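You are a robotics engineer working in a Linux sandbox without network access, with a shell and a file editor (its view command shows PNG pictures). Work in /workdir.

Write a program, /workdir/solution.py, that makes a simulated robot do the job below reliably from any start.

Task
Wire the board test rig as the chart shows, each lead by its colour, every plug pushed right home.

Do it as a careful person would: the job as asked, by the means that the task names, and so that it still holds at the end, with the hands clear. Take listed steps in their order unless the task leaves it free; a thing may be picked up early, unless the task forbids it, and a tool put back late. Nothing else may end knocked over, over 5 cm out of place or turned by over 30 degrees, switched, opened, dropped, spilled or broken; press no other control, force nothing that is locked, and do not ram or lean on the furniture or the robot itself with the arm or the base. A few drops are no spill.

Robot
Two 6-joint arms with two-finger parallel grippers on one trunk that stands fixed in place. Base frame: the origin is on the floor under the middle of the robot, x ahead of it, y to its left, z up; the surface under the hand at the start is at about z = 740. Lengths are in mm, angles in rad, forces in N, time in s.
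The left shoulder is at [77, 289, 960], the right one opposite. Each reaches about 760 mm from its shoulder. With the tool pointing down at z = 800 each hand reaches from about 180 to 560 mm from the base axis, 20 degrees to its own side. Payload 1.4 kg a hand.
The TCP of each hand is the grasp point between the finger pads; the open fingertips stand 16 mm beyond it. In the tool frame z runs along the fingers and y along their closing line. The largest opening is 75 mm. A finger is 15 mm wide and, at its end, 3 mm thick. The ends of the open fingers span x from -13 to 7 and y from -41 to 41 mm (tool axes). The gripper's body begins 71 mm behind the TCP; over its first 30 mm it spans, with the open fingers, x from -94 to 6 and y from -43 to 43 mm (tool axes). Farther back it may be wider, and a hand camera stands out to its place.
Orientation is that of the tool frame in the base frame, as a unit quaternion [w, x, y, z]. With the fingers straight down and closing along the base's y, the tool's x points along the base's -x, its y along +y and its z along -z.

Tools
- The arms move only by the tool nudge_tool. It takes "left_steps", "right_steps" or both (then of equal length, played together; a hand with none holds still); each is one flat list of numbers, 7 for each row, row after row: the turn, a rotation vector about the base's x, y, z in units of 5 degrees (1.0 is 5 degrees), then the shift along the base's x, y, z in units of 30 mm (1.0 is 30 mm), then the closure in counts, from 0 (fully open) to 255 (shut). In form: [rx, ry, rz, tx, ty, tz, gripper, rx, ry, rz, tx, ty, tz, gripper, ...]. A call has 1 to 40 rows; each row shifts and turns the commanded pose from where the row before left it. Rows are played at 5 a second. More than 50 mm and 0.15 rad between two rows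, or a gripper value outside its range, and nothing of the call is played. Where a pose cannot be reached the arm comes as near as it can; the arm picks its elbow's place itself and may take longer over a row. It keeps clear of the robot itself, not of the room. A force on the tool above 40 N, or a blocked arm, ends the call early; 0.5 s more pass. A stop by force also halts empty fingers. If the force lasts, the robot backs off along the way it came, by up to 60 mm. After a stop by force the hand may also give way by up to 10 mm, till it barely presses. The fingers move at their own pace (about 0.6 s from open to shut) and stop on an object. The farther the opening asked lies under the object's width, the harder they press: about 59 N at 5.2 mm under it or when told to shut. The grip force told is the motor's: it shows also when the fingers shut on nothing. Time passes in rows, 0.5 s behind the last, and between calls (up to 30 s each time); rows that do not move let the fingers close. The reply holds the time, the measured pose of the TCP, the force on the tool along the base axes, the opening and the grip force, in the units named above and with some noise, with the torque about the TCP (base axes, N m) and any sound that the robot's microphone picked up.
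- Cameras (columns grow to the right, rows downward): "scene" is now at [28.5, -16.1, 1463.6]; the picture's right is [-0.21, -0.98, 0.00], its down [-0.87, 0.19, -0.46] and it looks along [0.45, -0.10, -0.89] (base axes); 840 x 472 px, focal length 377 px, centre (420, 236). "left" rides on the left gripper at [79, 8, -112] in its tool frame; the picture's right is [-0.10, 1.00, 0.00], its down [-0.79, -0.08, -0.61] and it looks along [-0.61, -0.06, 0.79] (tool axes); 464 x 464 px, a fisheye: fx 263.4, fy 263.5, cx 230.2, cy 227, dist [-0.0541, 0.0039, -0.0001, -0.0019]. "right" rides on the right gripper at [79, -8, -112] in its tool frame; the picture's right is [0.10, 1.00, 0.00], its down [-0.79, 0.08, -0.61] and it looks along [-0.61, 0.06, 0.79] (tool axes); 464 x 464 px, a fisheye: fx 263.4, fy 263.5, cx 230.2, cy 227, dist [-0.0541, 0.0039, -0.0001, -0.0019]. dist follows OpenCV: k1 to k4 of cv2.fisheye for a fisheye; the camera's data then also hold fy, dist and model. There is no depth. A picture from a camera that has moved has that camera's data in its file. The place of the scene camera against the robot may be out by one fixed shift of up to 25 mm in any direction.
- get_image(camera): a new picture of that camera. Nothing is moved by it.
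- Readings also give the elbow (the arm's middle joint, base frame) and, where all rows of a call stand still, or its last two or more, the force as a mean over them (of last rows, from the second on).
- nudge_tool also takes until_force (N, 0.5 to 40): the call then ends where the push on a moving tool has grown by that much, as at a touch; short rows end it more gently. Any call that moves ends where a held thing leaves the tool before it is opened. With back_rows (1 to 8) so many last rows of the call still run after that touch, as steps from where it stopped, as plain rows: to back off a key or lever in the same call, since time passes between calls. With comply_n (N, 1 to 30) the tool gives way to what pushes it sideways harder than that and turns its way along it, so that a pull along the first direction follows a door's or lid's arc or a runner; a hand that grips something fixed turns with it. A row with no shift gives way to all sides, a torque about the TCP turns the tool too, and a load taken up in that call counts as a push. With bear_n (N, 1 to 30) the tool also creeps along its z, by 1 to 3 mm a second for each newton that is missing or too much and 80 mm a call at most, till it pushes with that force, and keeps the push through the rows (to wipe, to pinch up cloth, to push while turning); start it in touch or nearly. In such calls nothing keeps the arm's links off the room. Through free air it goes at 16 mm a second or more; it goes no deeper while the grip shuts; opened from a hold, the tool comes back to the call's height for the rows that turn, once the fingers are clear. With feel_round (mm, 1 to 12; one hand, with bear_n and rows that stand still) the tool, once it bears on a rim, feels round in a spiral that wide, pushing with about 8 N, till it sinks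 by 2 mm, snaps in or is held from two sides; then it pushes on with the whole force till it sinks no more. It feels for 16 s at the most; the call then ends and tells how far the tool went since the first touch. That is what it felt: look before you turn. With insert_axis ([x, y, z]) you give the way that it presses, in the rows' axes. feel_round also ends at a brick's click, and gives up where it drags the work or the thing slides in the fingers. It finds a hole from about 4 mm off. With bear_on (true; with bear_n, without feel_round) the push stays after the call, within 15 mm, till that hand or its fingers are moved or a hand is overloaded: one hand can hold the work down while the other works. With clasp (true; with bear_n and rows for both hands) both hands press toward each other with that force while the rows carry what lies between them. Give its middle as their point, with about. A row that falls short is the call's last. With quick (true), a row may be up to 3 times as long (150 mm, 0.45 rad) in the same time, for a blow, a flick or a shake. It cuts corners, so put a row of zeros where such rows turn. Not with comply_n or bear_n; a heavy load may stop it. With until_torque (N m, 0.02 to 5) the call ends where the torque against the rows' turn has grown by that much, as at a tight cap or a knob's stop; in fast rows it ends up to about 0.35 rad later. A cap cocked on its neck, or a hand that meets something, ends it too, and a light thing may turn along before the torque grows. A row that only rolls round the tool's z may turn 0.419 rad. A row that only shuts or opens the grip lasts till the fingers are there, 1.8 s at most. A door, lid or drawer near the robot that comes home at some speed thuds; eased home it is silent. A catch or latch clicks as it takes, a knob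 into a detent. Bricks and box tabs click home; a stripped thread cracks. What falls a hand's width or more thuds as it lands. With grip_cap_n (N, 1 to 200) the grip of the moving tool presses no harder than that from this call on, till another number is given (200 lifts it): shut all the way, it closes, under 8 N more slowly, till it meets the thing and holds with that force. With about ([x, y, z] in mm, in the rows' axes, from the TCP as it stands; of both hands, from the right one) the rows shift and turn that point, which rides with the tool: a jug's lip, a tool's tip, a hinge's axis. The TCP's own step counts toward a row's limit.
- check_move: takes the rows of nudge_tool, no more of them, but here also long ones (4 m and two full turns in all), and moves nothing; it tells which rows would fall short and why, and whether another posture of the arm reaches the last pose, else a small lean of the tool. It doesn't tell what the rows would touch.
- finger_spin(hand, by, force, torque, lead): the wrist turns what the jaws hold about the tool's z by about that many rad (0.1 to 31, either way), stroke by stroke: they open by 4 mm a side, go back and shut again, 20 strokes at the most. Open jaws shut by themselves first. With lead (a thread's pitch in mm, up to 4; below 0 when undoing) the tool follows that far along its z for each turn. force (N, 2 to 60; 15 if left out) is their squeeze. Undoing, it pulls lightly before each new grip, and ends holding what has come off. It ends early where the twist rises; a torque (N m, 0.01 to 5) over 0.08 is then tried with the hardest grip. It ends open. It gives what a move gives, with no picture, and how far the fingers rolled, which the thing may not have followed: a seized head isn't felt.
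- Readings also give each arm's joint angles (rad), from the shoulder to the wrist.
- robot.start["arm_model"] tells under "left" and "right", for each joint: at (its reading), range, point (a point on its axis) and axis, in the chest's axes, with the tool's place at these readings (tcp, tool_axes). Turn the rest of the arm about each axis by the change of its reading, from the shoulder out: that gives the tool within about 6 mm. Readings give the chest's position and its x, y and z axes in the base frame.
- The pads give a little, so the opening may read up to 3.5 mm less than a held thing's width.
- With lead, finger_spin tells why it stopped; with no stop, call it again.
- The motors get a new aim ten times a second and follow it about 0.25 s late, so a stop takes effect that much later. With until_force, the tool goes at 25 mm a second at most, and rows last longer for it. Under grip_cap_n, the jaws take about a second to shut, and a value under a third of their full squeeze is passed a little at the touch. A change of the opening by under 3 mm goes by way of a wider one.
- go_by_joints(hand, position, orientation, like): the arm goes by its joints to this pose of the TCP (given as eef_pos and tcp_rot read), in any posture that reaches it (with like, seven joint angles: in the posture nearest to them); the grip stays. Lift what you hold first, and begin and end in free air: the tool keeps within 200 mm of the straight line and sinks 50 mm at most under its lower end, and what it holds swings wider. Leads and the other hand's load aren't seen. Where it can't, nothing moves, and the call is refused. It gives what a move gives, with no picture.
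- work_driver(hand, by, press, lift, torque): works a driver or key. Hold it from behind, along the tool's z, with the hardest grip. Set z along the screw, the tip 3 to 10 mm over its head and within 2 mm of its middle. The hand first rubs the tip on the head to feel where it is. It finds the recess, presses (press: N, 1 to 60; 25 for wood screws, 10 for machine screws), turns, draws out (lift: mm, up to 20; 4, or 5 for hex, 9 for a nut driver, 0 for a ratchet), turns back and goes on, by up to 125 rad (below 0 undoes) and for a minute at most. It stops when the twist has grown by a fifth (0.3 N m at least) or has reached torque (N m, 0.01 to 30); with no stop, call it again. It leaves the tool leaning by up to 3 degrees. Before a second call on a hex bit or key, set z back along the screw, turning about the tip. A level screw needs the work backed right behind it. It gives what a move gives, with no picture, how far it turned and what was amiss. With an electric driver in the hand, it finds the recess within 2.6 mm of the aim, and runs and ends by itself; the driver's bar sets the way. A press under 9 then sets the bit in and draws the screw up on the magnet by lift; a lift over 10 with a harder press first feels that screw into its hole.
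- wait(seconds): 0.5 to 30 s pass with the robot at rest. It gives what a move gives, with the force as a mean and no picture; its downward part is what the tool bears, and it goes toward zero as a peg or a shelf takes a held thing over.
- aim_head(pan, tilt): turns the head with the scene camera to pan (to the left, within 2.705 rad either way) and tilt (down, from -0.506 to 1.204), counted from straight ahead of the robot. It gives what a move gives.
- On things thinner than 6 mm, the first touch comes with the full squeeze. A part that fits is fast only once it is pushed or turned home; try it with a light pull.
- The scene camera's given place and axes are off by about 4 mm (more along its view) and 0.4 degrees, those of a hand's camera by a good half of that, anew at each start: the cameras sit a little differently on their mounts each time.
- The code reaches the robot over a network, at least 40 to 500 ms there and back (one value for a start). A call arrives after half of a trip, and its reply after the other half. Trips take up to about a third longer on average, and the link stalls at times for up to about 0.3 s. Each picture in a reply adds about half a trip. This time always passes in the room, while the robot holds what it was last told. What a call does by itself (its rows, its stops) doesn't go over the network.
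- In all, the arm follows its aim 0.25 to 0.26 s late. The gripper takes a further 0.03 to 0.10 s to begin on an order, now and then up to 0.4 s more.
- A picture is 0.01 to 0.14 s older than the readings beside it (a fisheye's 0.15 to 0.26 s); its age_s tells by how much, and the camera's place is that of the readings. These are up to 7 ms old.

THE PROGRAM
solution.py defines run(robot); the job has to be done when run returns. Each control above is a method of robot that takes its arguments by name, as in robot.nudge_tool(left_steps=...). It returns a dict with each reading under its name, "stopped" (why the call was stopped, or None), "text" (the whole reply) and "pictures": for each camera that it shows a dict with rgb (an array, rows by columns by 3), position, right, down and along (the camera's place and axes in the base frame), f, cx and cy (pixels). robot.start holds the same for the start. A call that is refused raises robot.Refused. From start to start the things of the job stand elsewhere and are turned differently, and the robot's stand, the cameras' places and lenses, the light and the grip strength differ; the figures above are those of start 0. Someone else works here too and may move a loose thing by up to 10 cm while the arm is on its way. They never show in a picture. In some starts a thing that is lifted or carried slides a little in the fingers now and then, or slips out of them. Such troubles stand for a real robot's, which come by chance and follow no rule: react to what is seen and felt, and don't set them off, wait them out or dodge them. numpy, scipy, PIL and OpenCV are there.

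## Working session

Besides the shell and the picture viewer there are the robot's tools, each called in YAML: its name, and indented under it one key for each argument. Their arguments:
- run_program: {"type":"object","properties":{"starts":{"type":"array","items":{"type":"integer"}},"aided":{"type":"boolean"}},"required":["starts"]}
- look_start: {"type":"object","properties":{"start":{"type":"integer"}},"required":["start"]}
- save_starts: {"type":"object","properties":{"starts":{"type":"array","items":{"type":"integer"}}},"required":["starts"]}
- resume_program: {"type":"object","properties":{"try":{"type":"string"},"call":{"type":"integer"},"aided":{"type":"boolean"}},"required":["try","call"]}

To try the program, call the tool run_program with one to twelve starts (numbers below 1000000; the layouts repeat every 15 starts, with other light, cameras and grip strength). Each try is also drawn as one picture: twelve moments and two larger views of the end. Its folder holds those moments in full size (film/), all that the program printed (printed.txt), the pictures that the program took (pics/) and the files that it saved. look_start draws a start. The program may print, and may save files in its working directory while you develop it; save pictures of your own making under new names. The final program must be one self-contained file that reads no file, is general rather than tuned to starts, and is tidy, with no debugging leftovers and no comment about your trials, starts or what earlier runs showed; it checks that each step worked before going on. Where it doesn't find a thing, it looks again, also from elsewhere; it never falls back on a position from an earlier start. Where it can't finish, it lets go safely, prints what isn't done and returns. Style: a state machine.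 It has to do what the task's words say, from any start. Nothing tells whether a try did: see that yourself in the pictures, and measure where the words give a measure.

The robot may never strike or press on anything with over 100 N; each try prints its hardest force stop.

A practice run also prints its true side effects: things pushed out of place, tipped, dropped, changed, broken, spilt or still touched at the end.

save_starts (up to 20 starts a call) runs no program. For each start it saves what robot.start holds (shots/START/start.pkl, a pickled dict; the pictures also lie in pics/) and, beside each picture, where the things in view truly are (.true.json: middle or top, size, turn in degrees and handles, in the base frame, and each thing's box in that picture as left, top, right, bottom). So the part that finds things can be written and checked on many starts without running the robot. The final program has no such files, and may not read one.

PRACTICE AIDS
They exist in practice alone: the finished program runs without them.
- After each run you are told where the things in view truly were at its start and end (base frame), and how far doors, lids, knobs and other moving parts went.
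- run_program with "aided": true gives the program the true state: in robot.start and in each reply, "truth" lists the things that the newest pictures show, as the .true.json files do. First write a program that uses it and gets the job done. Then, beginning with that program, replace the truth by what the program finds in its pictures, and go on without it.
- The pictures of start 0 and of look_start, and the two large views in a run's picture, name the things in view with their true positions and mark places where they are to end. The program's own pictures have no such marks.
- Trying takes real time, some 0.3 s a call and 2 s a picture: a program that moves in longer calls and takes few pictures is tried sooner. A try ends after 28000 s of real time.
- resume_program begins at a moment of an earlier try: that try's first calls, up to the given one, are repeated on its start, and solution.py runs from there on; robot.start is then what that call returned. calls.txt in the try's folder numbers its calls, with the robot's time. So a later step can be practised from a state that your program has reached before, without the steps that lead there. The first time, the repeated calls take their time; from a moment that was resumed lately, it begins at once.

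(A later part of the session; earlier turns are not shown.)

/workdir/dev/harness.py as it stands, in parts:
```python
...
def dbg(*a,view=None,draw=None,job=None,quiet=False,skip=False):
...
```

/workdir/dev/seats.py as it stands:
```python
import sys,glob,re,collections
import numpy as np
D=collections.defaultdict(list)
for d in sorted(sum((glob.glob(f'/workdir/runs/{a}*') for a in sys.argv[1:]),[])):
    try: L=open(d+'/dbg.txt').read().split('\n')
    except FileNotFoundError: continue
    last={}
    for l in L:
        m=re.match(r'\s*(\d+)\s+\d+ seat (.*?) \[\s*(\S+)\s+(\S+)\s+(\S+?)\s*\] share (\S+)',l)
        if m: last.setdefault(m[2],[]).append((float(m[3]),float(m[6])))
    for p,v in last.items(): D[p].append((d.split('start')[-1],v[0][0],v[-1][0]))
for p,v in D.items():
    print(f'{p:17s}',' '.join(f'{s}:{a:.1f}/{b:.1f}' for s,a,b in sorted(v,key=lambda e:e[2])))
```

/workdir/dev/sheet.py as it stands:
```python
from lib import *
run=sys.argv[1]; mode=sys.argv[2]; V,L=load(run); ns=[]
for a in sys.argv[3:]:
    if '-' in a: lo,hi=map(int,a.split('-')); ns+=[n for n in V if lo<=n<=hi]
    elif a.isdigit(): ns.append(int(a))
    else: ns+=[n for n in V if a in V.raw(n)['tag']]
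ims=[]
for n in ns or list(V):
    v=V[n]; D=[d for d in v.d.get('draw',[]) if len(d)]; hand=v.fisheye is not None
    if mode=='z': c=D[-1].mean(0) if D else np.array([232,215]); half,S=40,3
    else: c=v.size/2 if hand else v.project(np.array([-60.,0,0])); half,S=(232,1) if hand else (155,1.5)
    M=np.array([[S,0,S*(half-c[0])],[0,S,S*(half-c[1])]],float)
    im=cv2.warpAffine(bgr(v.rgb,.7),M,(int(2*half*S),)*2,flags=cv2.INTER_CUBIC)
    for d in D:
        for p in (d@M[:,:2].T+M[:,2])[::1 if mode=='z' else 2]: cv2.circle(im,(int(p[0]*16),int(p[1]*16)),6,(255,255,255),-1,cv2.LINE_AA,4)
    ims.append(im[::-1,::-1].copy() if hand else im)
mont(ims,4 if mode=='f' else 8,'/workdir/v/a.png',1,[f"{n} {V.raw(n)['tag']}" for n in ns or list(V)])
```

run_program:
  starts: [174,175,176,178,179,198]
  aided: true

```text
start 174: the program ran to its end; ended at 673 s after 457 calls; force stops 0; side effects: none; picture: runs/034_start174/film.png
truly, at the start (base frame, mm): red lead middle [388.0, 78.0, 743.0]; red plug middle [449.0, 142.0, 746.0], turned -53.0 degrees; red plug middle [483.0, 97.0, 746.0], turned -53.0 degrees; black lead middle [288.0, 22.0, 743.0]; black plug middle [381.0, 32.0, 746.0], turned -101.0 degrees; black plug middle [371.0, -23.0, 746.0], turned -100.0 degrees; blue lead middle [363.0, -129.0, 742.0]; blue plug middle [439.0, -75.0, 744.0], turned -72.0 degrees; blue plug middle [455.0, -128.0, 744.0], turned -72.0 degrees; yellow lead middle [310.0, -269.0, 743.0]; yellow plug middle [402.0, -242.0, 745.0], turned -91.0 degrees; yellow plug middle [401.0, -298.0, 745.0], turned -91.0 degrees
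truly, at the end (base frame, mm): red lead middle [414.0, 175.0, 760.0]; red plug middle [501.0, 200.0, 770.0], turned -90.0 degrees; red plug middle [501.0, 125.0, 771.0], turned -92.0 degrees; black lead middle [425.0, -19.0, 761.0]; black plug middle [501.0, 75.0, 771.0], turned -90.0 degrees; black plug middle [501.0, -112.0, 769.0], turned -90.0 degrees; blue lead middle [415.0, -100.0, 756.0]; blue plug middle [500.0, -43.0, 770.0], turned -90.0 degrees; blue plug middle [499.0, -158.0, 770.0], turned -91.0 degrees; yellow lead middle [414.0, -292.0, 756.0]; yellow plug middle [503.0, -250.0, 770.0], turned -90.0 degrees; yellow plug middle [503.0, -335.0, 770.0], turned -90.0 degrees; orange back cover middle [416.0, -550.0, 768.0], turned -90.0 degrees; rugged phone middle [435.0, -550.0, 759.0], turned -90.0 degrees; burnt port board middle [365.0, -690.0, 756.0], turned -90.0 degrees; board rest middle [365.0, -690.0, 746.0], turned -90.0 degrees
All leads are plugged in and home.

start 175: the program ran to its end; ended at 650 s after 544 calls; force stops 0; side effects: none; picture: runs/034_start175/film.png
truly, at the start (base frame, mm): red lead middle [242.0, 182.0, 742.0]; red plug middle [332.0, 209.0, 746.0], turned -91.0 degrees; red plug middle [331.0, 154.0, 746.0], turned -91.0 degrees; black lead middle [370.0, 118.0, 743.0]; black plug middle [467.0, 121.0, 746.0], turned -114.0 degrees; black plug middle [445.0, 70.0, 746.0], turned -114.0 degrees; blue lead middle [333.0, 5.0, 742.0]; blue plug middle [424.0, 26.0, 744.0], turned -95.0 degrees; blue plug middle [418.0, -30.0, 744.0], turned -95.0 degrees; yellow lead middle [365.0, -136.0, 743.0]; yellow plug middle [436.0, -72.0, 745.0], turned -65.0 degrees; yellow plug middle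 [459.0, -123.0, 745.0], turned -65.0 degrees; orange back cover middle [416.0, -450.0, 768.0], turned -90.0 degrees; burnt port board middle [365.0, -590.0, 756.0], turned -90.0 degrees; rugged phone middle [435.0, -450.0, 759.0], turned -90.0 degrees; board rest middle [365.0, -590.0, 746.0], turned -90.0 degrees
truly, at the end (base frame, mm): red lead middle [413.0, 262.0, 759.0]; red plug middle [501.0, 300.0, 770.0], turned -90.0 degrees; red plug middle [501.0, 225.0, 770.0], turned -90.0 degrees; black lead middle [425.0, 79.0, 761.0]; black plug middle [501.0, 175.0, 769.0], turned -91.0 degrees; black plug middle [500.0, -12.0, 770.0], turned -92.0 degrees; blue lead middle [415.0, -1.0, 757.0]; blue plug middle [500.0, 56.0, 770.0], turned -89.0 degrees; blue plug middle [499.0, -58.0, 770.0], turned -90.0 degrees; yellow lead middle [414.0, -192.0, 757.0]; yellow plug middle [503.0, -150.0, 770.0], turned -90.0 degrees; yellow plug middle [503.0, -235.0, 770.0], turned -90.0 degrees; orange back cover middle [416.0, -450.0, 768.0], turned -90.0 degrees; burnt port board middle [365.0, -590.0, 756.0], turned -90.0 degrees; rugged phone middle [435.0, -450.0, 759.0], turned -90.0 degrees; board rest middle [365.0, -590.0, 746.0], turned -90.0 degrees
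All leads are plugged in and home.

start 176: the program ran to its end; ended at 561 s after 489 calls; force stops 0; side effects: none; picture: runs/034_start176/film.png
truly, at the start (base frame, mm): red lead middle [360.0, 196.0, 743.0]; red plug middle [452.0, 214.0, 746.0], turned -96.0 degrees; red plug middle [446.0, 159.0, 746.0], turned -96.0 degrees; black lead middle [361.0, 86.0, 743.0]; black plug middle [450.0, 115.0, 746.0], turned -89.0 degrees; black plug middle [451.0, 59.0, 746.0], turned -89.0 degrees; blue lead middle [370.0, -8.0, 742.0]; blue plug middle [462.0, 12.0, 744.0], turned -95.0 degrees; blue plug middle [455.0, -44.0, 744.0], turned -95.0 degrees; yellow lead middle [301.0, -110.0, 743.0]; yellow plug middle [383.0, -63.0, 745.0], turned -77.0 degrees; yellow plug middle [396.0, -117.0, 745.0], turned -77.0 degrees
truly, at the end (base frame, mm): red lead middle [413.0, 262.0, 757.0]; red plug middle [501.0, 300.0, 770.0], turned -90.0 degrees; red plug middle [501.0, 225.0, 770.0], turned -90.0 degrees; black lead middle [425.0, 81.0, 763.0]; black plug middle [501.0, 175.0, 771.0], turned -90.0 degrees; black plug middle [500.0, -12.0, 770.0], turned -91.0 degrees; blue lead middle [415.0, 0.0, 758.0]; blue plug middle [500.0, 56.0, 770.0], turned -89.0 degrees; blue plug middle [499.0, -58.0, 770.0], turned -91.0 degrees; yellow lead middle [413.0, -193.0, 758.0]; yellow plug middle [503.0, -150.0, 770.0], turned -90.0 degrees; yellow plug middle [503.0, -235.0, 770.0], turned -90.0 degrees; orange back cover middle [416.0, -450.0, 768.0], turned -90.0 degrees; burnt port board middle [365.0, -590.0, 756.0], turned -90.0 degrees; rugged phone middle [435.0, -450.0, 759.0], turned -90.0 degrees; board rest middle [365.0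, -590.0, 746.0], turned -90.0 degrees
All leads are plugged in and home.

start 178: the program ran to its end; ended at 573 s after 496 calls; force stops 0; side effects: none; picture: runs/034_start178/film.png
truly, at the start (base frame, mm): red lead middle [309.0, 114.0, 743.0]; red plug middle [392.0, 157.0, 746.0], turned -80.0 degrees; red plug middle [402.0, 102.0, 746.0], turned -80.0 degrees; black lead middle [295.0, -2.0, 743.0]; black plug middle [385.0, 21.0, 746.0], turned -93.0 degrees; black plug middle [383.0, -35.0, 746.0], turned -93.0 degrees; blue lead middle [368.0, -141.0, 742.0]; blue plug middle [443.0, -84.0, 744.0], turned -70.0 degrees; blue plug middle [460.0, -137.0, 744.0], turned -70.0 degrees; yellow lead middle [323.0, -298.0, 743.0]; yellow plug middle [403.0, -245.0, 745.0], turned -73.0 degrees; yellow plug middle [419.0, -299.0, 745.0], turned -73.0 degrees
truly, at the end (base frame, mm): red lead middle [413.0, 164.0, 759.0]; red plug middle [501.0, 200.0, 770.0], turned -90.0 degrees; red plug middle [501.0, 125.0, 771.0], turned -92.0 degrees; black lead middle [425.0, -19.0, 762.0]; black plug middle [500.0, 75.0, 771.0], turned -90.0 degrees; black plug middle [500.0, -112.0, 771.0], turned -91.0 degrees; blue lead middle [415.0, -100.0, 757.0]; blue plug middle [500.0, -43.0, 770.0], turned -90.0 degrees; blue plug middle [499.0, -158.0, 770.0], turned -90.0 degrees; yellow lead middle [413.0, -292.0, 758.0]; yellow plug middle [503.0, -250.0, 770.0], turned -90.0 degrees; yellow plug middle [503.0, -335.0, 770.0], turned -91.0 degrees; orange back cover middle [416.0, -550.0, 768.0], turned -90.0 degrees; rugged phone middle [435.0, -550.0, 759.0], turned -90.0 degrees; burnt port board middle [365.0, -690.0, 756.0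], turned -90.0 degrees; board rest middle [365.0, -690.0, 746.0], turned -90.0 degrees
All leads are plugged in and home.

start 179: the program ran to its end; ended at 837 s after 580 calls; force stops 0; side effects: none; picture: runs/034_start179/film.png
truly, at the start (base frame, mm): red lead middle [371.0, 209.0, 743.0]; red plug middle [464.0, 220.0, 746.0], turned -101.0 degrees; red plug middle [454.0, 165.0, 746.0], turned -101.0 degrees; black lead middle [291.0, 11.0, 743.0]; black plug middle [364.0, 70.0, 746.0], turned -68.0 degrees; black plug middle [385.0, 18.0, 746.0], turned -68.0 degrees; blue lead middle [369.0, -184.0, 742.0]; blue plug middle [438.0, -122.0, 744.0], turned -68.0 degrees; blue plug middle [462.0, -174.0, 744.0], turned -65.0 degrees; yellow lead middle [311.0, -208.0, 745.0]; yellow plug middle [405.0, -185.0, 746.0], turned -90.0 degrees; yellow plug middle [399.0, -237.0, 745.0], turned -89.0 degrees; orange back cover middle [416.0, -500.0, 768.0], turned -90.0 degrees
truly, at the end (base frame, mm): red lead middle [413.0, 213.0, 757.0]; red plug middle [501.0, 250.0, 770.0], turned -90.0 degrees; red plug middle [501.0, 175.0, 770.0], turned -91.0 degrees; black lead middle [425.0, 31.0, 761.0]; black plug middle [501.0, 125.0, 769.0], turned -90.0 degrees; black plug middle [500.0, -62.0, 770.0], turned -90.0 degrees; blue lead middle [415.0, -50.0, 757.0]; blue plug middle [500.0, 6.0, 770.0], turned -89.0 degrees; blue plug middle [499.0, -108.0, 770.0], turned -92.0 degrees; yellow lead middle [414.0, -243.0, 757.0]; yellow plug middle [503.0, -200.0, 770.0], turned -90.0 degrees; yellow plug middle [503.0, -285.0, 770.0], turned -90.0 degrees; orange back cover middle [416.0, -500.0, 768.0], turned -90.0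 degrees; rugged phone middle [435.0, -500.0, 759.0], turned -90.0 degrees; burnt port board middle [365.0, -640.0, 756.0], turned -90.0 degrees; board rest middle [365.0, -640.0, 746.0], turned -90.0 degrees
All leads are plugged in and home.

start 198: the program ran to its end; ended at 656 s after 487 calls; force stops 0; side effects: none; picture: runs/034_start198/film.png
truly, at the start (base frame, mm): red lead middle [289.0, 172.0, 743.0]; red plug middle [382.0, 205.0, 746.0], turned -82.0 degrees; red plug middle [373.0, 148.0, 746.0], turned -88.0 degrees; black lead middle [317.0, 117.0, 744.0]; black plug middle [403.0, 84.0, 746.0], turned -127.0 degrees; black plug middle [374.0, 43.0, 746.0], turned -127.0 degrees; blue lead middle [285.0, -135.0, 742.0]; blue plug middle [359.0, -90.0, 744.0], turned -81.0 degrees; blue plug middle [382.0, -139.0, 744.0], turned -81.0 degrees; yellow lead middle [271.0, -183.0, 745.0]; yellow plug middle [363.0, -199.0, 746.0], turned -115.0 degrees; yellow plug middle [346.0, -241.0, 745.0], turned -113.0 degrees; orange back cover middle [366.0, -500.0, 768.0], turned -90.0 degrees; rugged phone middle [385.0, -500.0, 759.0], turned -90.0 degrees
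truly, at the end (base frame, mm): red lead middle [383.0, 174.0, 760.0]; red plug middle [451.0, 249.0, 770.0], turned -88.0 degrees; red plug middle [451.0, 174.0, 770.0], turned -88.0 degrees; black lead middle [377.0, 39.0, 763.0]; black plug middle [450.0, 125.0, 771.0], turned -90.0 degrees; black plug middle [451.0, -62.0, 770.0], turned -91.0 degrees; blue lead middle [365.0, -50.0, 756.0]; blue plug middle [450.0, 7.0, 770.0], turned -90.0 degrees; blue plug middle [449.0, -108.0, 770.0], turned -91.0 degrees; yellow lead middle [363.0, -242.0, 758.0]; yellow plug middle [453.0, -200.0, 770.0], turned -90.0 degrees; yellow plug middle [453.0, -285.0, 770.0], turned -90.0 degrees; orange back cover middle [366.0, -500.0, 768.0], turned -90.0 degrees; rugged phone middle [385.0, -500.0, 759.0], turned -90.0 degrees; burnt port board middle [315.0, -640.0, 756.0], turned -90.0 degrees; board rest middle [315.0, -640.0, 746.0], turned -90.0 degrees
All leads are plugged in and home.
```

```bash
cd /workdir/dev; python3 sum.py 034 | cut -c1-600; grep -h -c INJECT ../runs/034*/dbg.txt | tr '\n' ' '; echo; grep -h "INJECT drop" ../runs/034*/dbg.txt | wc -l; python3 seats.py 034
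```

```text
034:174 | 15 L:4V slid@30 p p p REGRIP@47 | 72 R:AUDIO p * | 115 R:IN slid@130 * | 154 L:4V * | 192 L:IN slid@207 * | 231 R:PHONE slid@246 * | 270 R:DATA slid@285 * | 309 R:POWER slid@320 slid@324 * REGRIP@343 slid@353 | 368 R:OUT | 396 L:OUT * || 457 calls 673s  [-0.99 -2.84  1.46] [0.04 2.75 3.66]
034:175 x2 | 19 L:4V[39,-12,0] x | 52 R:IN | 80 L:4V * | 126 L:IN[39,12,0] slid@141 * | 165 L:PHONE | 194 R:AUDIO | 223 L:POWER n | 255 L:PHONE * | 301 R:DATA * | 340 R:AUDIO * | 380 R:IN * | 420 R:POWER slid@431 slid@434 slid@438 * | 462 L:OUT slid@473 slid@477 slid@489 p m m p * || 544 calls 650s  [1.58 0.03 1.33] p
034:176 | 16 L:4V | 49 R:IN p * | 88 R:AUDIO[39,-12,0] p * | 125 L:4V * | 163 L:IN | 192 L:IN * | 236 L:POWER | 264 L:PHONE d slid@288 * | 314 R:DATA slid@329 * | 349 R:POWER slid@360 slid@363 * | 393 L:OUT | 421 L:OUT slid@432 * || 489 calls 561s  [-2.18  0.1   4.75] [-2.82  0.28  1.09]
034:178 | 16 L:4V slid@31 p p p REGRIP@52 | 77 R:AUDIO | 106 L:4V * | 144 L:IN slid@159 * | 179 R:PHONE slid@194 * | 220 R:DATA d slid@237 * | 257 R:AUDIO * | 295 R:IN slid@310 * | 330 R:POWER PART d slid@349 | 366 R:POWER slid@377 slid@380 * | 408 R:OUT | 437 L:OUT slid@448 * || 496 calls 573s  [ 3.71  1.24 -0.84] [-0.35 -1.91  5.02]
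034:179 | 16 L:4V GAP4.60 | 39 R:IN * | 80 R:AUDIO n * | 118 L:4V GAP4.80 | 140 R:PHONE slid@155 p * | 181 R:DATA d m * | 238 L:IN GAP4.60 | 257 R:POWER slid@272 slid@286 p * x2 | 304 R:OUT[39,-12,0] x att[0,0,15] slid@320 * | 342 L:IN | 374 L:4V GAP4.60 | 396 L:4V m * | 450 L:IN GAP4.30 | 472 L:IN p m p m m m * || 580 calls 837s  [1.68 1.58 0.52] [-0.1   1.89 -2.15]
034:198 | 16 L:4V | 48 R:IN | 76 L:4V * | 120 L:IN | 148 L:IN * | 188 R:PHONE * | 225 R:DATA slid@240 * | 260 R:AUDIO | 288 L:POWER slid@303 m slid@313 * | 341 L:OUT[44,12,0] slid@368 p * | 384 R:AUDIO * | 422 R:IN * || 487 calls 656s  [-1.9  -0.88 -1.58] p
8 8 8 8 8 8 
18
supply 4 V        179:1.0/0.5 176:1.2/0.8 198:1.6/1.0 178:0.0/1.0 175:1.2/1.2 174:-1.6/1.2
tester AUDIO      175:0.3/0.1 176:0.3/0.2 174:0.2/0.4 179:0.7/0.6 198:0.6/0.7 178:0.8/1.1
speaker IN        176:0.2/0.3 198:1.0/0.6 175:0.6/0.8 179:0.6/0.8 174:1.0/0.9 178:1.1/1.1
meter IN          179:0.4/0.1 175:0.7/0.2 176:0.7/0.6 198:1.0/0.6 174:1.3/1.0 178:1.1/1.1
programmer PHONE  178:-0.7/-0.7 198:-0.5/-0.6 175:-0.3/-0.3 174:-0.5/-0.3 176:-0.1/-0.3 179:-0.4/-0.2
tester DATA       198:-0.2/-0.9 176:-0.1/-0.8 175:-0.5/-0.6 179:-0.3/-0.5 178:-0.5/-0.5 174:-0.3/-0.2
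tester POWER      179:1.0/0.7 174:-0.9/0.9 175:1.5/0.9 198:0.8/1.3 178:1.8/1.4 176:2.2/1.6
meter OUT         179:1.3/-0.2 175:0.2/0.2 198:0.5/1.0 178:1.2/1.0 176:1.4/1.3 174:1.3/1.3
```

```bash
cd /workdir/dev; awk '$1<=32 || ($1>=114 && $1<=133)' ../runs/034_start179/dbg.txt | grep -v "state\|room" | cut -c1-150; python3 sheet.py 034_start179 f 9-27 114-128
```

```text
   5     6 plugs red [barrel [-35. 210.] -11 0.64] [barrel [-45. 155.] -11 0.62]
   5     6 plugs yellow [jack [-102. -245.] 0 0.70] [jack [ -95. -192.] 0 0.67]
   5     6 plugs blue [usb-c [ -37. -174.] 25 0.77] [usb-a [ -62. -123.] 22 0.76]
   5     6 plugs black [barrel [-116.   17.] 22 0.74] [barrel [-136.   69.] 22 0.72]
  10    11 calibrate left [-5.47  3.37  7.32] 0.73
  14    15 jump [12.66  4.97 -1.6 ]
  14    15 plugs red [barrel [-36. 210.] -12 0.87] [barrel [-46. 155.] -11 0.86]
  16    15 track [-35.46 210.09   6.03] [-11.15   0.26   0.02] share 1.00
  16    15 plan left supply 4 V [39.  0.  0.] 17 True
  18    19 track [-35.24 210.14   5.51] [-11.22   0.48   0.01] share 0.98
  18    19 beside inf 28.00
  22    26 track [-35.19 210.35   5.83] [-11.4    0.67  -0.  ] share 0.74
  22    26 down 0.02 -1.07 0.24 False
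  23    28 gap 4.60
  28    36 plugs red [barrel [-31. 207.] -11 0.64] [barrel [-45. 155.] -11 0.62]
  28    36 plugs yellow [jack [-102. -245.] 0 0.70] [jack [ -95. -192.] 0 0.67]
  28    36 plugs blue [usb-c [ -37. -174.] 25 0.77] [usb-a [ -62. -123.] 22 0.76]
  28    36 plugs black [barrel [-116.   17.] 22 0.73] [barrel [-136.   69.] 22 0.72]
 116   158 plugs red [barrel [-33. 207.] -12 0.86] [barrel [-47. 155.] -12 0.85]
 118   158 track [-32.6  206.82   6.02] [-10.62   0.1    0.01] share 1.00
 118   158 plan left supply 4 V [39.  0.  0.] 17 True
 120   162 track [-32.44 207.14   5.42] [-10.97  -0.89   0.01] share 0.91
 120   162 beside inf 28.00
 127   174 track [-32.77 206.03   5.88] [-10.99  -0.65   0.01] share 0.77
 127   174 down 1.02 1.89 0.16 True
 128   175 gap 4.80
 133   183 plugs red [barrel [-29. 203.] -13 0.64] [barrel [-45. 155.] -11 0.62]
 133   183 plugs blue [usb-c [ -37. -175.] 22 0.77] [usb-a [ -62. -124.] 20 0.76]
 133   183 plugs black [barrel [-116.   17.] 22 0.74] [barrel [-136.   69.] 22 0.72]
```

View /workdir/v/a.png

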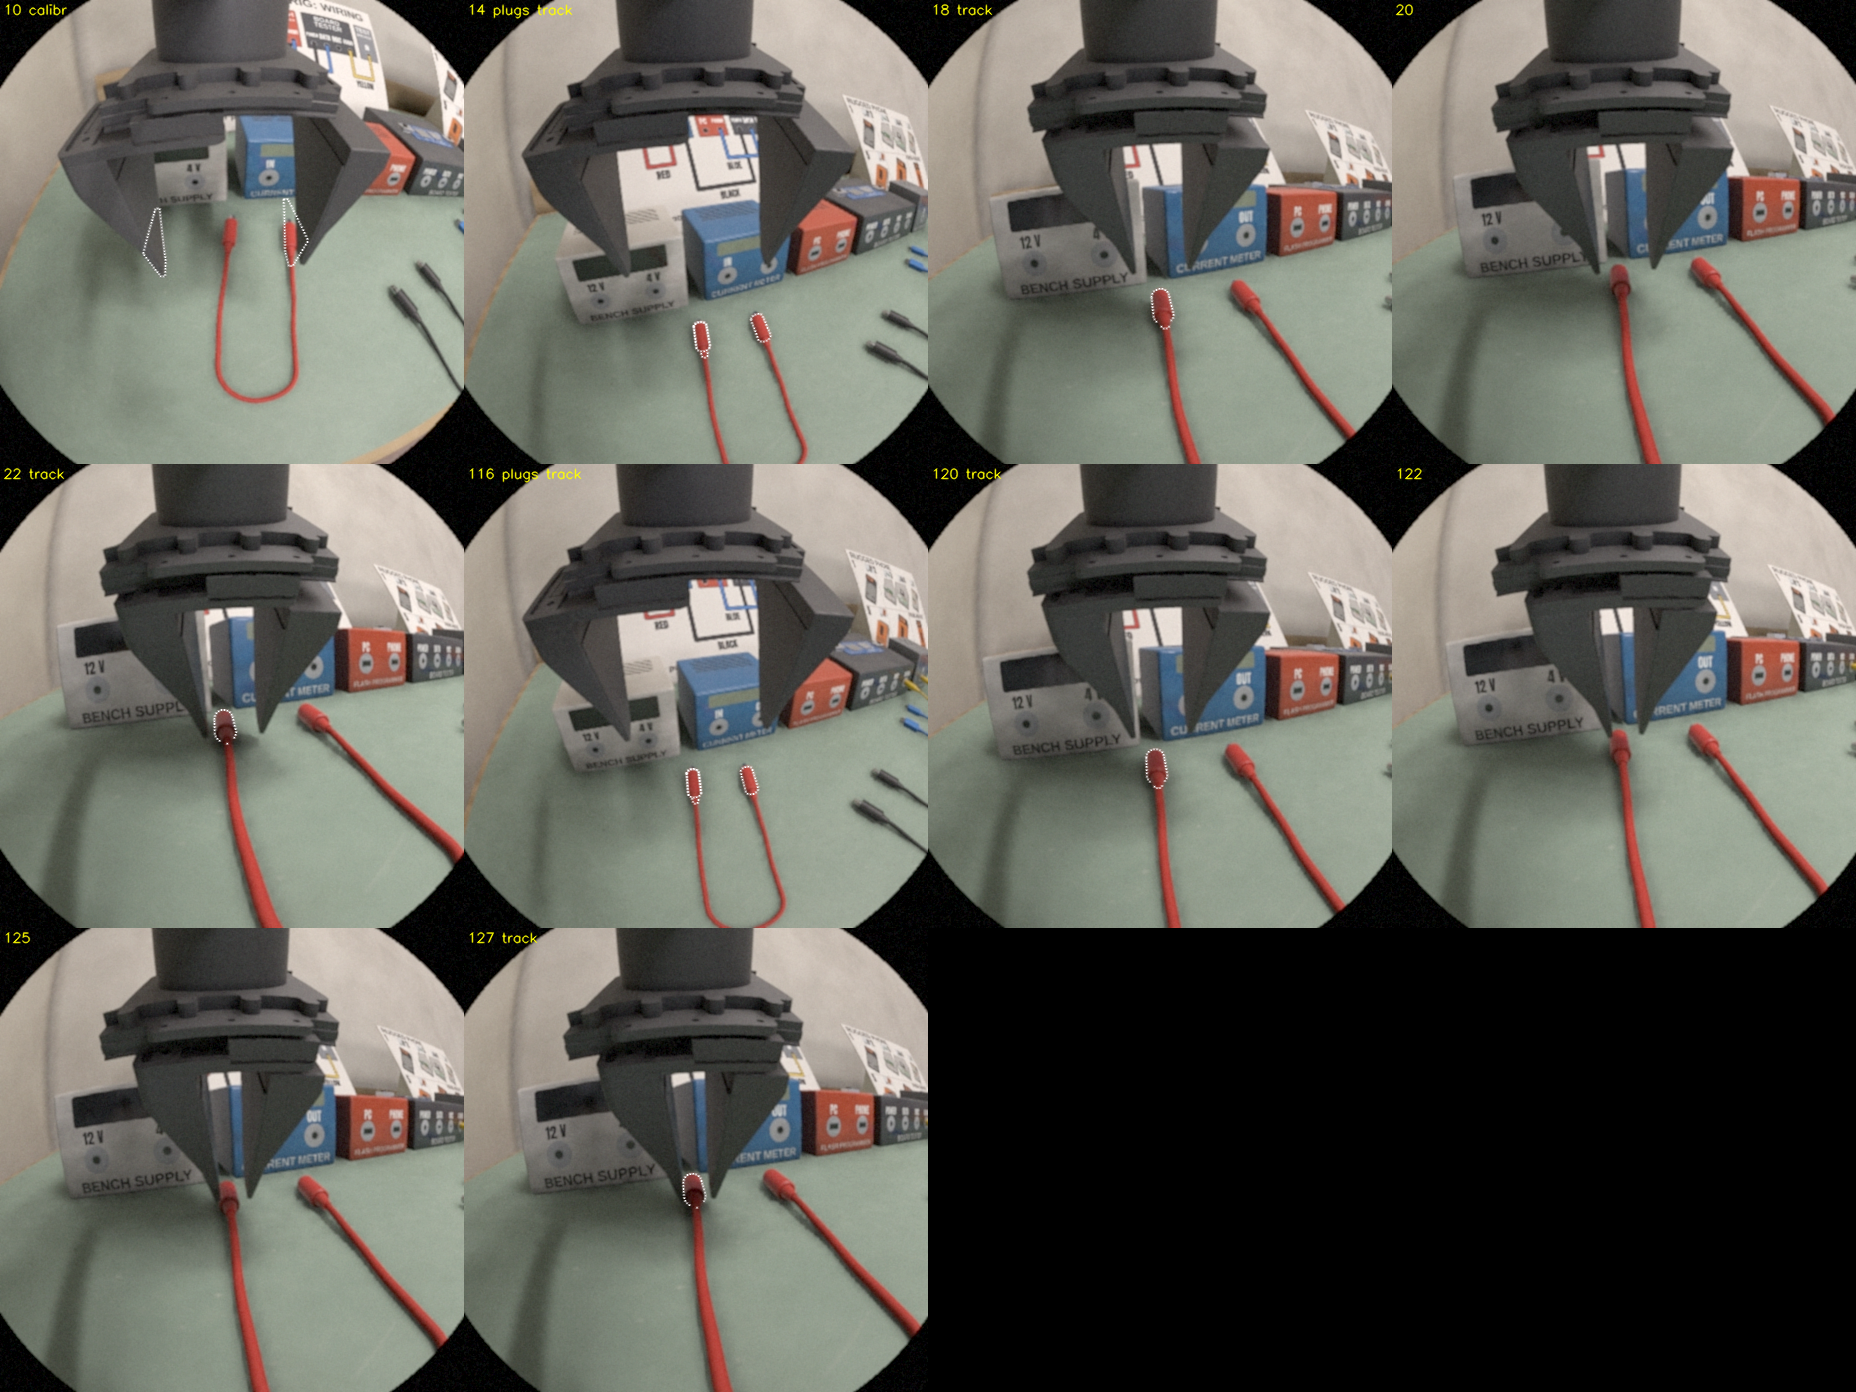

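```bash
cd /workdir/dev; cat > t12.py <<'E'
import glob,re,numpy as np
R=[]
for d in sorted(glob.glob('../runs/02[6-9]*')+glob.glob('../runs/03[0134]*')):
    try: L=open(d+'/dbg.txt').read().split('\n')
    except: continue
    for l in L:
        m=re.match(r'\s*(\d+)\s+\d+ calibrate (\w+) \[(.*)\] (\S+)',l)
        if m: R.append((float(m[4]),d.split('/')[-1],m[1],m[2],[float(x) for x in m[3].split()]))
R.sort(); print(len(R))
for r in R[:14]: print(r)
print(np.percentile([r[0] for r in R],[10,25,50,75]))
for h in('left','right'):
    P=np.array([r[4] for r in R if r[3]==h and r[0]>.8]); print(h,P.mean(0).round(2),P.std(0).round(2),np.abs(P).max(0))
E
python3 t12.py
```

```text
101
(0.73, '034_start179', '10', 'left', [-5.47, 3.37, 7.32])
(0.77, '027_start30', '10', 'left', [-0.96, 0.72, -3.61])
(0.77, '030_start120', '10', 'left', [-0.21, 0.43, -0.27])
(0.77, '033_start165', '10', 'left', [-2.02, -2.64, 0.78])
(0.78, '027_start17', '83', 'right', [-2.14, -1.89, -1.57])
(0.78, '033_start167', '89', 'right', [1.02, -1.77, -0.76])
(0.78, '033_start183', '90', 'right', [-0.27, -3.82, -2.25])
(0.8, '031_start162', '10', 'left', [1.53, -0.33, -1.84])
(0.81, '033_start168', '10', 'left', [-1.55, 0.69, 0.09])
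(0.83, '031_start172', '59', 'left', [0.6, -0.04, -2.14])
(0.84, '028_start117', '10', 'left', [1.52, -1.4, -1.67])
(0.84, '033_start177', '10', 'left', [3.23, -0.1, -5.54])
(0.84, '033_start192', '10', 'left', [-1.74, 0.77, 2.12])
(0.85, '031_start153', '90', 'right', [0.06, -3.28, -0.29])
[0.84 0.9  0.96 1.  ]
left [ 0.62 -0.46 -1.67] [2.1  1.67 2.37] [5.72 4.39 5.62]
right [-0.87 -0.62 -0.68] [1.75 1.58 2.17] [5.27 3.28 5.28]
```

```bash
cd /workdir; ls src dev | head -100; wc -l src/*; cat src/e_arm.py
```

```text
dev:
ba1.pkl
ba1.py
ba2.pkl
ba2.py
base.py
cam.py
ckA.pkl
e1.py
e2.py
e3.py
e4.py
e5.py
e6.py
e_tmp.py
ed.py
f1.py
f2.py
final.sh
fold.pkl
fold.py
g1.py
g2.py
g3.py
h1.py
h2.py
h3.py
harness.py
k1.py
kin.py
l1.py
lib.py
mk.sh
mont.py
o1.py
o2.py
o3.py
o4.py
r1.py
s1.py
s2.py
s3.py
scenes.pkl
seats.py
sheet.py
src_v2
src_v3
src_v4
src_v5
src_v5b
src_v6
sum.py
t1.pkl
t1.py
t10.py
t11.py
t12.py
t2.py
t3.py
t4.py
t5.py
t6.py
t7.py
t8.py
t9.py
tex.pkl
v1.py
v2.py
v3.py
x1.py
x2.py
x3.py
x4.py
x5.py
x6.py
x_fault.py
x_push.py
y1.py
y2.py
y3.py
y4.py
y5.py
y6.py

src:
a_head.py
b_geom.py
c_rig.py
d_plugs.py
e_arm.py
f_job.py
   21 src/a_head.py
  201 src/b_geom.py
  201 src/c_rig.py
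  198 src/d_plugs.py
  281 src/e_arm.py
  757 src/f_job.py
 1659 total


# ---------------------------------------------------------------- the arms

REAL_JOINTS = [0, 1, 3, 4, 5, 6]
TOOL_DOWN = np.diag([-1.0, 1.0, -1.0])
FULL_OPENING = 75.0
WALL_LIMIT = 400.0  # the bench stands in a corner: elbow and wrist stay to the right of this y
STIFFNESS = np.array([80e3, 80e3, 80e3, 10e3, 10e3, 10e3])  # of the joints, N mm/rad
PLAY = np.array([0.003, 0.007, -0.007, 0.005, 0.005, 0.006])  # how far friction lets each joint trail its aim
DYING_SHAKE = (3, -2.7, 2.4, -2.1, 1.8, -1.5, 1.2, -0.9, 0.6, 0)  # leaves each joint in the middle of its play
EASING = 1 - np.linspace(7, -2, len(DYING_SHAKE)).clip(0) ** 2 / 64  # the share of a short move made at each shake
Sighting = namedtuple("Sighting", "joints jacobian travel error covariance")


def heading(yaw, pitch=0.0, roll=0.0):
    """Axes whose x points along the yaw, raised by the pitch and rolled about itself."""
    return Rotation.from_euler("ZYX", [yaw, -pitch, roll]).as_matrix()


def yaw_of(pose):
    return np.arctan2(pose.R[1, 0], pose.R[0, 0])


def fingertips(gap):
    """The last 25 mm of both fingers, in the tool's frame."""
    finger = np.array([(-4.4, 0, 16), (6.5, 0, 16), (-4.4, 2.6, 16), (6.5, 2.6, 16),
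                       (-25.7, 0, -9), (6.5, 0, -9), (-25.7, 2.6, -9), (6.5, 6.6, -9)]) + gap / 2 * Y
    return [finger, finger * [1, -1, 1]]


def gripper_parts(gap):
    """Convex parts, in the tool's frame, that hide what the gripper hides from its camera."""
    finger = np.array([(6.5, 0, -8), (6.5, 7, -8), (-26, 0, -8), (-70, 0, -55),
                       (10, 22, -55), (10, 22, -64), (10, 0, -64), (-40, 22, -70)]) + gap / 2 * Y
    body = [(10, y, z) for y in (-37, 0, 37) for z in (-61, -90)]
    wrist = [(10, y, z) for y in (-20, 20) for z in (-80, -135)]
    return [*fingertips(gap), finger, finger * [1, -1, 1], np.array(body), np.array(wrist)]


def gripper_skin(gap):
    """Points on the fingers, the gripper's body and its camera that may touch something."""
    back = np.linspace(0, 70, 24)
    fingers = [np.stack([x, gap / 2 + share * (2.6 + 0.3 * back), 16 - back], 1)
               for x in (-4.4 - 0.94 * back, 6.5 + 0 * back) for share in (0, 1)]
    body = [(x, y, z) for x in range(-94, 7, 10) for y in (10, 25, 43) for z in (-53, -75, -100)]
    camera = [(x, 30, z) for x in (40, 70, 100) for z in (-98, -135)]
    half = np.vstack([*fingers, body, camera])
    return np.vstack([half, half * [1, -1, 1]])


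class Chain:
    """An arm's kinematics in the base frame; twists are turn first, then shift."""

    def __init__(self, model, chest):
        self.rest = np.array(model["at"])[REAL_JOINTS]
        self.limits = np.array(model["range"])[REAL_JOINTS]
        self.axes = unit(np.array(model["axis"])[REAL_JOINTS]) @ chest.R.T
        self.points = chest(np.array(model["point"])[REAL_JOINTS])
        self.tool = chest @ Pose(Rotation.from_matrix(np.array(model["tool_axes"]).T).as_matrix(), model["tcp"])

    def hinges(self, joints):
        """The tool's pose, and each joint's axis and a point on it."""
        frame, axes, points = ORIGIN, [], []
        for axis, point, R in zip(self.axes, self.points, turn(self.axes * (joints - self.rest)[:, None])):
            axes.append(frame.R @ axis)
            points.append(frame(point))
            frame = frame @ Pose(R, point - R @ point)
        return frame @ self.tool, np.array(axes), np.array(points)

    def forward(self, joints):
        """The tool's pose and its Jacobian."""
        pose, axes, points = self.hinges(joints)
        return pose, np.vstack([axes.T, np.cross(axes, pose.p - points).T])

    def inverse(self, pose, joints):
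        """The joints that come nearest to the pose, and by how many mm they miss it."""
        scale = np.array([150, 150, 150, 1, 1, 1])
        for _ in range(30):
            at, jacobian = self.forward(joints)
            miss, jacobian = at.step_to(pose) * scale, jacobian * scale[:, None]
            if np.abs(miss).max() < 0.002:
                break
            step = np.linalg.solve(jacobian.T @ jacobian + 50 * np.eye(6), jacobian.T @ miss)
            joints = np.clip(joints + step * min(1, 0.4 / np.abs(step).max()), *self.limits.T)
        return joints, np.linalg.norm(miss)

    def posture(self, pose):
        """The joints, elbow up, that put the tool at this pose with room to spare; None if there are none."""
        x, y, _ = pose.p - self.points[0]
        joints, miss = self.inverse(pose, np.array([-np.arctan2(y, x), 0.6, 1.8, 0.3, 1.57, 0]))
        room = np.minimum(joints - self.limits[:, 0], self.limits[:, 1] - joints)
        return joints if miss < 1 and room.min() > 0.1 and joints[2] > 0.5 else None


class Arm:
    """One arm: moves it, and learns from its camera how its true pose differs from its readings."""

    def __init__(self, robot, hand):
        self.robot, self.hand = robot, hand
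        start = robot.start
        self.chain = Chain(start["arm_model"][hand], Pose(np.array(start["chest axes"]).T, start["chest position"]))
        self.rig = None  # the rig's pose in the base frame
        self.sightings = []
        self.travel = 0.0
        self.read = None
        self.snapped = False
        self.note(start)
        self.command = self.aim = self.read  # the aim is the command without shake and push
        self.mount = self.read.inv() @ View(start["pictures"][hand]).told
        self.calibrated = False
        self.set_gap(self.gap)

    def note(self, reply):
        w, x, y, z = reply[self.hand + "_tcp_rot"]
        read = Pose(Rotation.from_quat([x, y, z, w]).as_matrix(), reply[self.hand + "_eef_pos"])
        self.travel += np.linalg.norm(read.p - (self.read or read).p)
        self.read = read
        self.joints = self.chain.inverse(read, np.array(reply[self.hand + "_joint angles"])[REAL_JOINTS])[0]
        self.gap = reply[self.hand + "_finger_gap"]
        self.listen(reply)

    def listen(self, reply):
        self.snapped |= "snap" in str(reply.get("heard"))

    @staticmethod
    def kinship(a, b):
        """Covariance between the pose errors at two sightings: joint offsets, a shift, sag, and backlash."""
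        offsets = np.radians([0.4, 1, 1, 2.5, 2.5, 2.5]) ** 2
        near = np.exp(-0.5 * np.sum((a.joints - b.joints) ** 2) / 0.5 ** 2)
        recent = np.exp(-abs(a.travel - b.travel) / 25)
        turn_part = 0.008 ** 2 + near * 0.008 ** 2 + recent * 0.004 ** 2
        shift_part = 10 ** 2 + near * 2 ** 2 + recent * 1.2 ** 2
        return (a.jacobian * offsets) @ b.jacobian.T + np.diag([turn_part] * 3 + [shift_part] * 3)

    def error_at(self, joints, ahead=0.0):
        """The expected step from the read to the true tool pose at these joints, and its spread."""
        here = Sighting(joints, self.chain.forward(joints)[1], self.travel + ahead, None, None)
        own = self.kinship(here, here)
        if not self.sightings:
            return np.zeros(6), np.sqrt(np.diag(own))
        cross = np.hstack([self.kinship(here, s) for s in self.sightings])
        gain = cross @ self.inverse_kinship
        return gain @ np.concatenate([s.error for s in self.sightings]), np.sqrt(np.diag(own - gain @ cross.T))

    def learn(self, true, covariance):
        sighting = Sighting(self.joints, self.chain.forward(self.joints)[1], self.travel,
                            self.read.step_to(self.rig @ true), covariance)
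        kept = [s for s in self.sightings if np.abs(s.joints - self.joints).max() > 0.05]
        self.sightings = kept[-24:] + [sighting]
        table = np.block([[self.kinship(a, b) + (a is b) * a.covariance for b in self.sightings]
                          for a in self.sightings])
        self.inverse_kinship = np.linalg.inv(table)

    @property
    def pose(self):
        """The tool's true pose in the rig's frame, as well as it is known."""
        return self.rig.inv() @ self.read.moved(self.error_at(self.joints)[0])

    def reading_for(self, pose):
        """What the arm would read with its tool truly at this pose of the rig's frame."""
        wanted = self.rig @ pose
        joints = self.chain.inverse(wanted, self.joints)[0]
        ahead = np.linalg.norm(self.pose.p - pose.p)
        joints = self.chain.inverse(wanted.moved(-self.error_at(joints, ahead)[0]), joints)[0]
        return wanted.moved(-self.error_at(joints, ahead)[0])

    def reaches(self, pose):
        joints = self.chain.posture(self.rig @ pose)
        return joints is not None and self.rig.inv()(self.chain.hinges(joints)[2][2:])[:, 1].max() < WALL_LIMIT

    def may_go(self, *poses):
        """Ask the robot whether the tool can go through these poses without the arm meeting the robot itself."""
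        goals = [self.command, *(self.reading_for(pose) for pose in poses)]
        steps = [value for before, goal in zip(goals, goals[1:]) for value in self.row(before.step_to(goal))]
        reply = self.robot.check_move(**{self.hand + "_steps": steps})
        self.listen(reply)
        dbg("NOGO", self.hand, poses[-1].p, reply["text"][:150], skip="every row is in reach" in reply["text"])
        return "every row is in reach" in reply["text"]

    def picture(self):
        reply = self.robot.get_image(camera=self.hand)
        self.listen(reply)
        view = View(reply["pictures"][self.hand])
        rows, columns = np.indices(view.hidden.shape)
        view.hidden = view.rim = np.hypot(columns - view.centre[0], rows - view.centre[1]) > 248
        return view

    def calibrate(self):
        """Find the camera's place on the gripper from the open fingertips against the mat."""
        view = self.picture()
        view.pose = self.mount
        fit = fit_outline(view, view.smooth @ np.float32([0.3, -1, 0.3]), fingertips(self.gap), ORIGIN,
                          variances(0.002, 0.002, 0.002, 3, 3, 3), lambda points: points[:, 2] > 0,
                          reaches=(13, 9, 5, 3, 2, 2))
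        dbg("calibrate", self.hand, fit.pose.p, fit.share, view=view, draw=(fingertips(self.gap), fit.pose))
        if fit.share > 0.72:
            self.mount, self.calibrated, self.sightings = fit.pose.inv() @ self.mount, True, []
        return self.calibrated

    def look(self, hiding=()):
        """A picture from the hand, placed in the rig's frame; view.registered tells if the panels fixed it."""
        view = self.picture()
        view.gripper = view.cover(gripper_parts(self.gap), 3 if self.calibrated else 10, self.mount)
        view.pose = self.pose @ self.mount
        view.hidden = view.rim | view.gripper | view.cover(hiding, 4)
        spread = 1.5 * self.error_at(self.joints)[1] + np.r_[[0.004] * 3, [1.0] * 3]
        fit = register(view, view.pose, spread)
        view.registered = fit is not None
        if fit:
            tool = fit.pose @ self.mount.inv()
            lever = np.eye(6)
            lever[3:, :3] = np.cross(np.eye(3), tool.p - fit.pose.p).T
            lever = np.kron(np.eye(2), self.rig.R) @ lever
            self.learn(tool, lever @ fit.covariance @ lever.T + np.diag([0.0003] * 3 + [0.03] * 3) ** 2)
        view.hidden = view.rim | view.gripper
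        view.pose = self.pose @ self.mount
        return view

    def row(self, step):
        return [float(value) for value in (*np.degrees(step[:3]) / 5, *step[3:] / 30, self.closure)]

    def play(self, goals, stride=45.0):
        """Command these poses in turn, in rows of at most that stride.  Gives the reason if it was stopped."""
        rows, before = [], self.command
        for goal in goals:
            step = before.step_to(goal)
            count = int(max(np.linalg.norm(step[3:]) / stride, np.linalg.norm(step[:3]) / 0.13)) + 1
            rows += [self.row(step / count)] * count
            before = goal
        for first in range(0, len(rows), 40):
            reply = self.robot.nudge_tool(**{self.hand + "_steps": sum(rows[first:first + 40], [])})
            self.note(reply)
            trouble = reply["stopped"] or next((key for key in reply if "out of reach" in key), None)
            if trouble:
                dbg("STOPPED", self.hand, trouble[:110])
                self.command = self.aim = self.read
                return trouble
        self.command = before
        return None

    def move(self, aims, stride=30.0):
        """Move through aims given as readings."""
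        self.aim = aims[-1]
        return self.play(aims, stride)

    def go(self, *poses, stride=30.0):
        """Move the tool through true poses of the rig's frame."""
        return self.move([self.reading_for(pose) for pose in poses], stride)

    def creep(self, pose, gain=1.0, hop=0.0):
        """A short, exact move to a true pose: change the aim by what the tool is off, and shake out the friction.
        With a hop it begins that much higher, which keeps the shaking off the bench."""
        start, step = self.aim, gain * (self.rig @ self.pose).step_to(self.rig @ pose)
        self.aim = start.moved(step)
        return self.play([self.loaded(start.moved(share * step).shifted((1 - share) * hop * Z), shake=shake)
                          for share, shake in zip(EASING, DYING_SHAKE)], stride=12.0)

    def loaded(self, aim, force=0.0, at=np.zeros(3), shake=0.0):
        """The command under which the soft joints stay at the aim while that point of the tool presses into the
        panels with that force."""
        joints = self.chain.inverse(aim, self.joints)[0]
        pose, jacobian = self.chain.forward(joints)
        push = force * self.rig.R[:, 0]
        torques = jacobian.T @ np.r_[np.cross(pose.R @ at, push), push]
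        return self.chain.forward(joints + torques / STIFFNESS + shake * PLAY)[0]

    def press(self, at, steps, shake=1.8):
        """Advance the aim and press; each step gives the advance so far and the force."""
        start, way = self.aim, self.rig.R[:, 0]
        self.aim = start.shifted(steps[-1][0] * way)
        shakes = shake * (-1) ** np.arange(len(steps)) * (np.arange(len(steps)) < len(steps) - 1)
        return self.play([self.loaded(start.shifted(advance * way), force, at, shake)
                          for (advance, force), shake in zip(steps, shakes)])

    def set_gap(self, gap):
        self.closure = float(np.clip(255 * (1 - gap / FULL_OPENING), 0, 255))

    def grip(self, gap):
        self.set_gap(gap)
        self.play([self.command])
```

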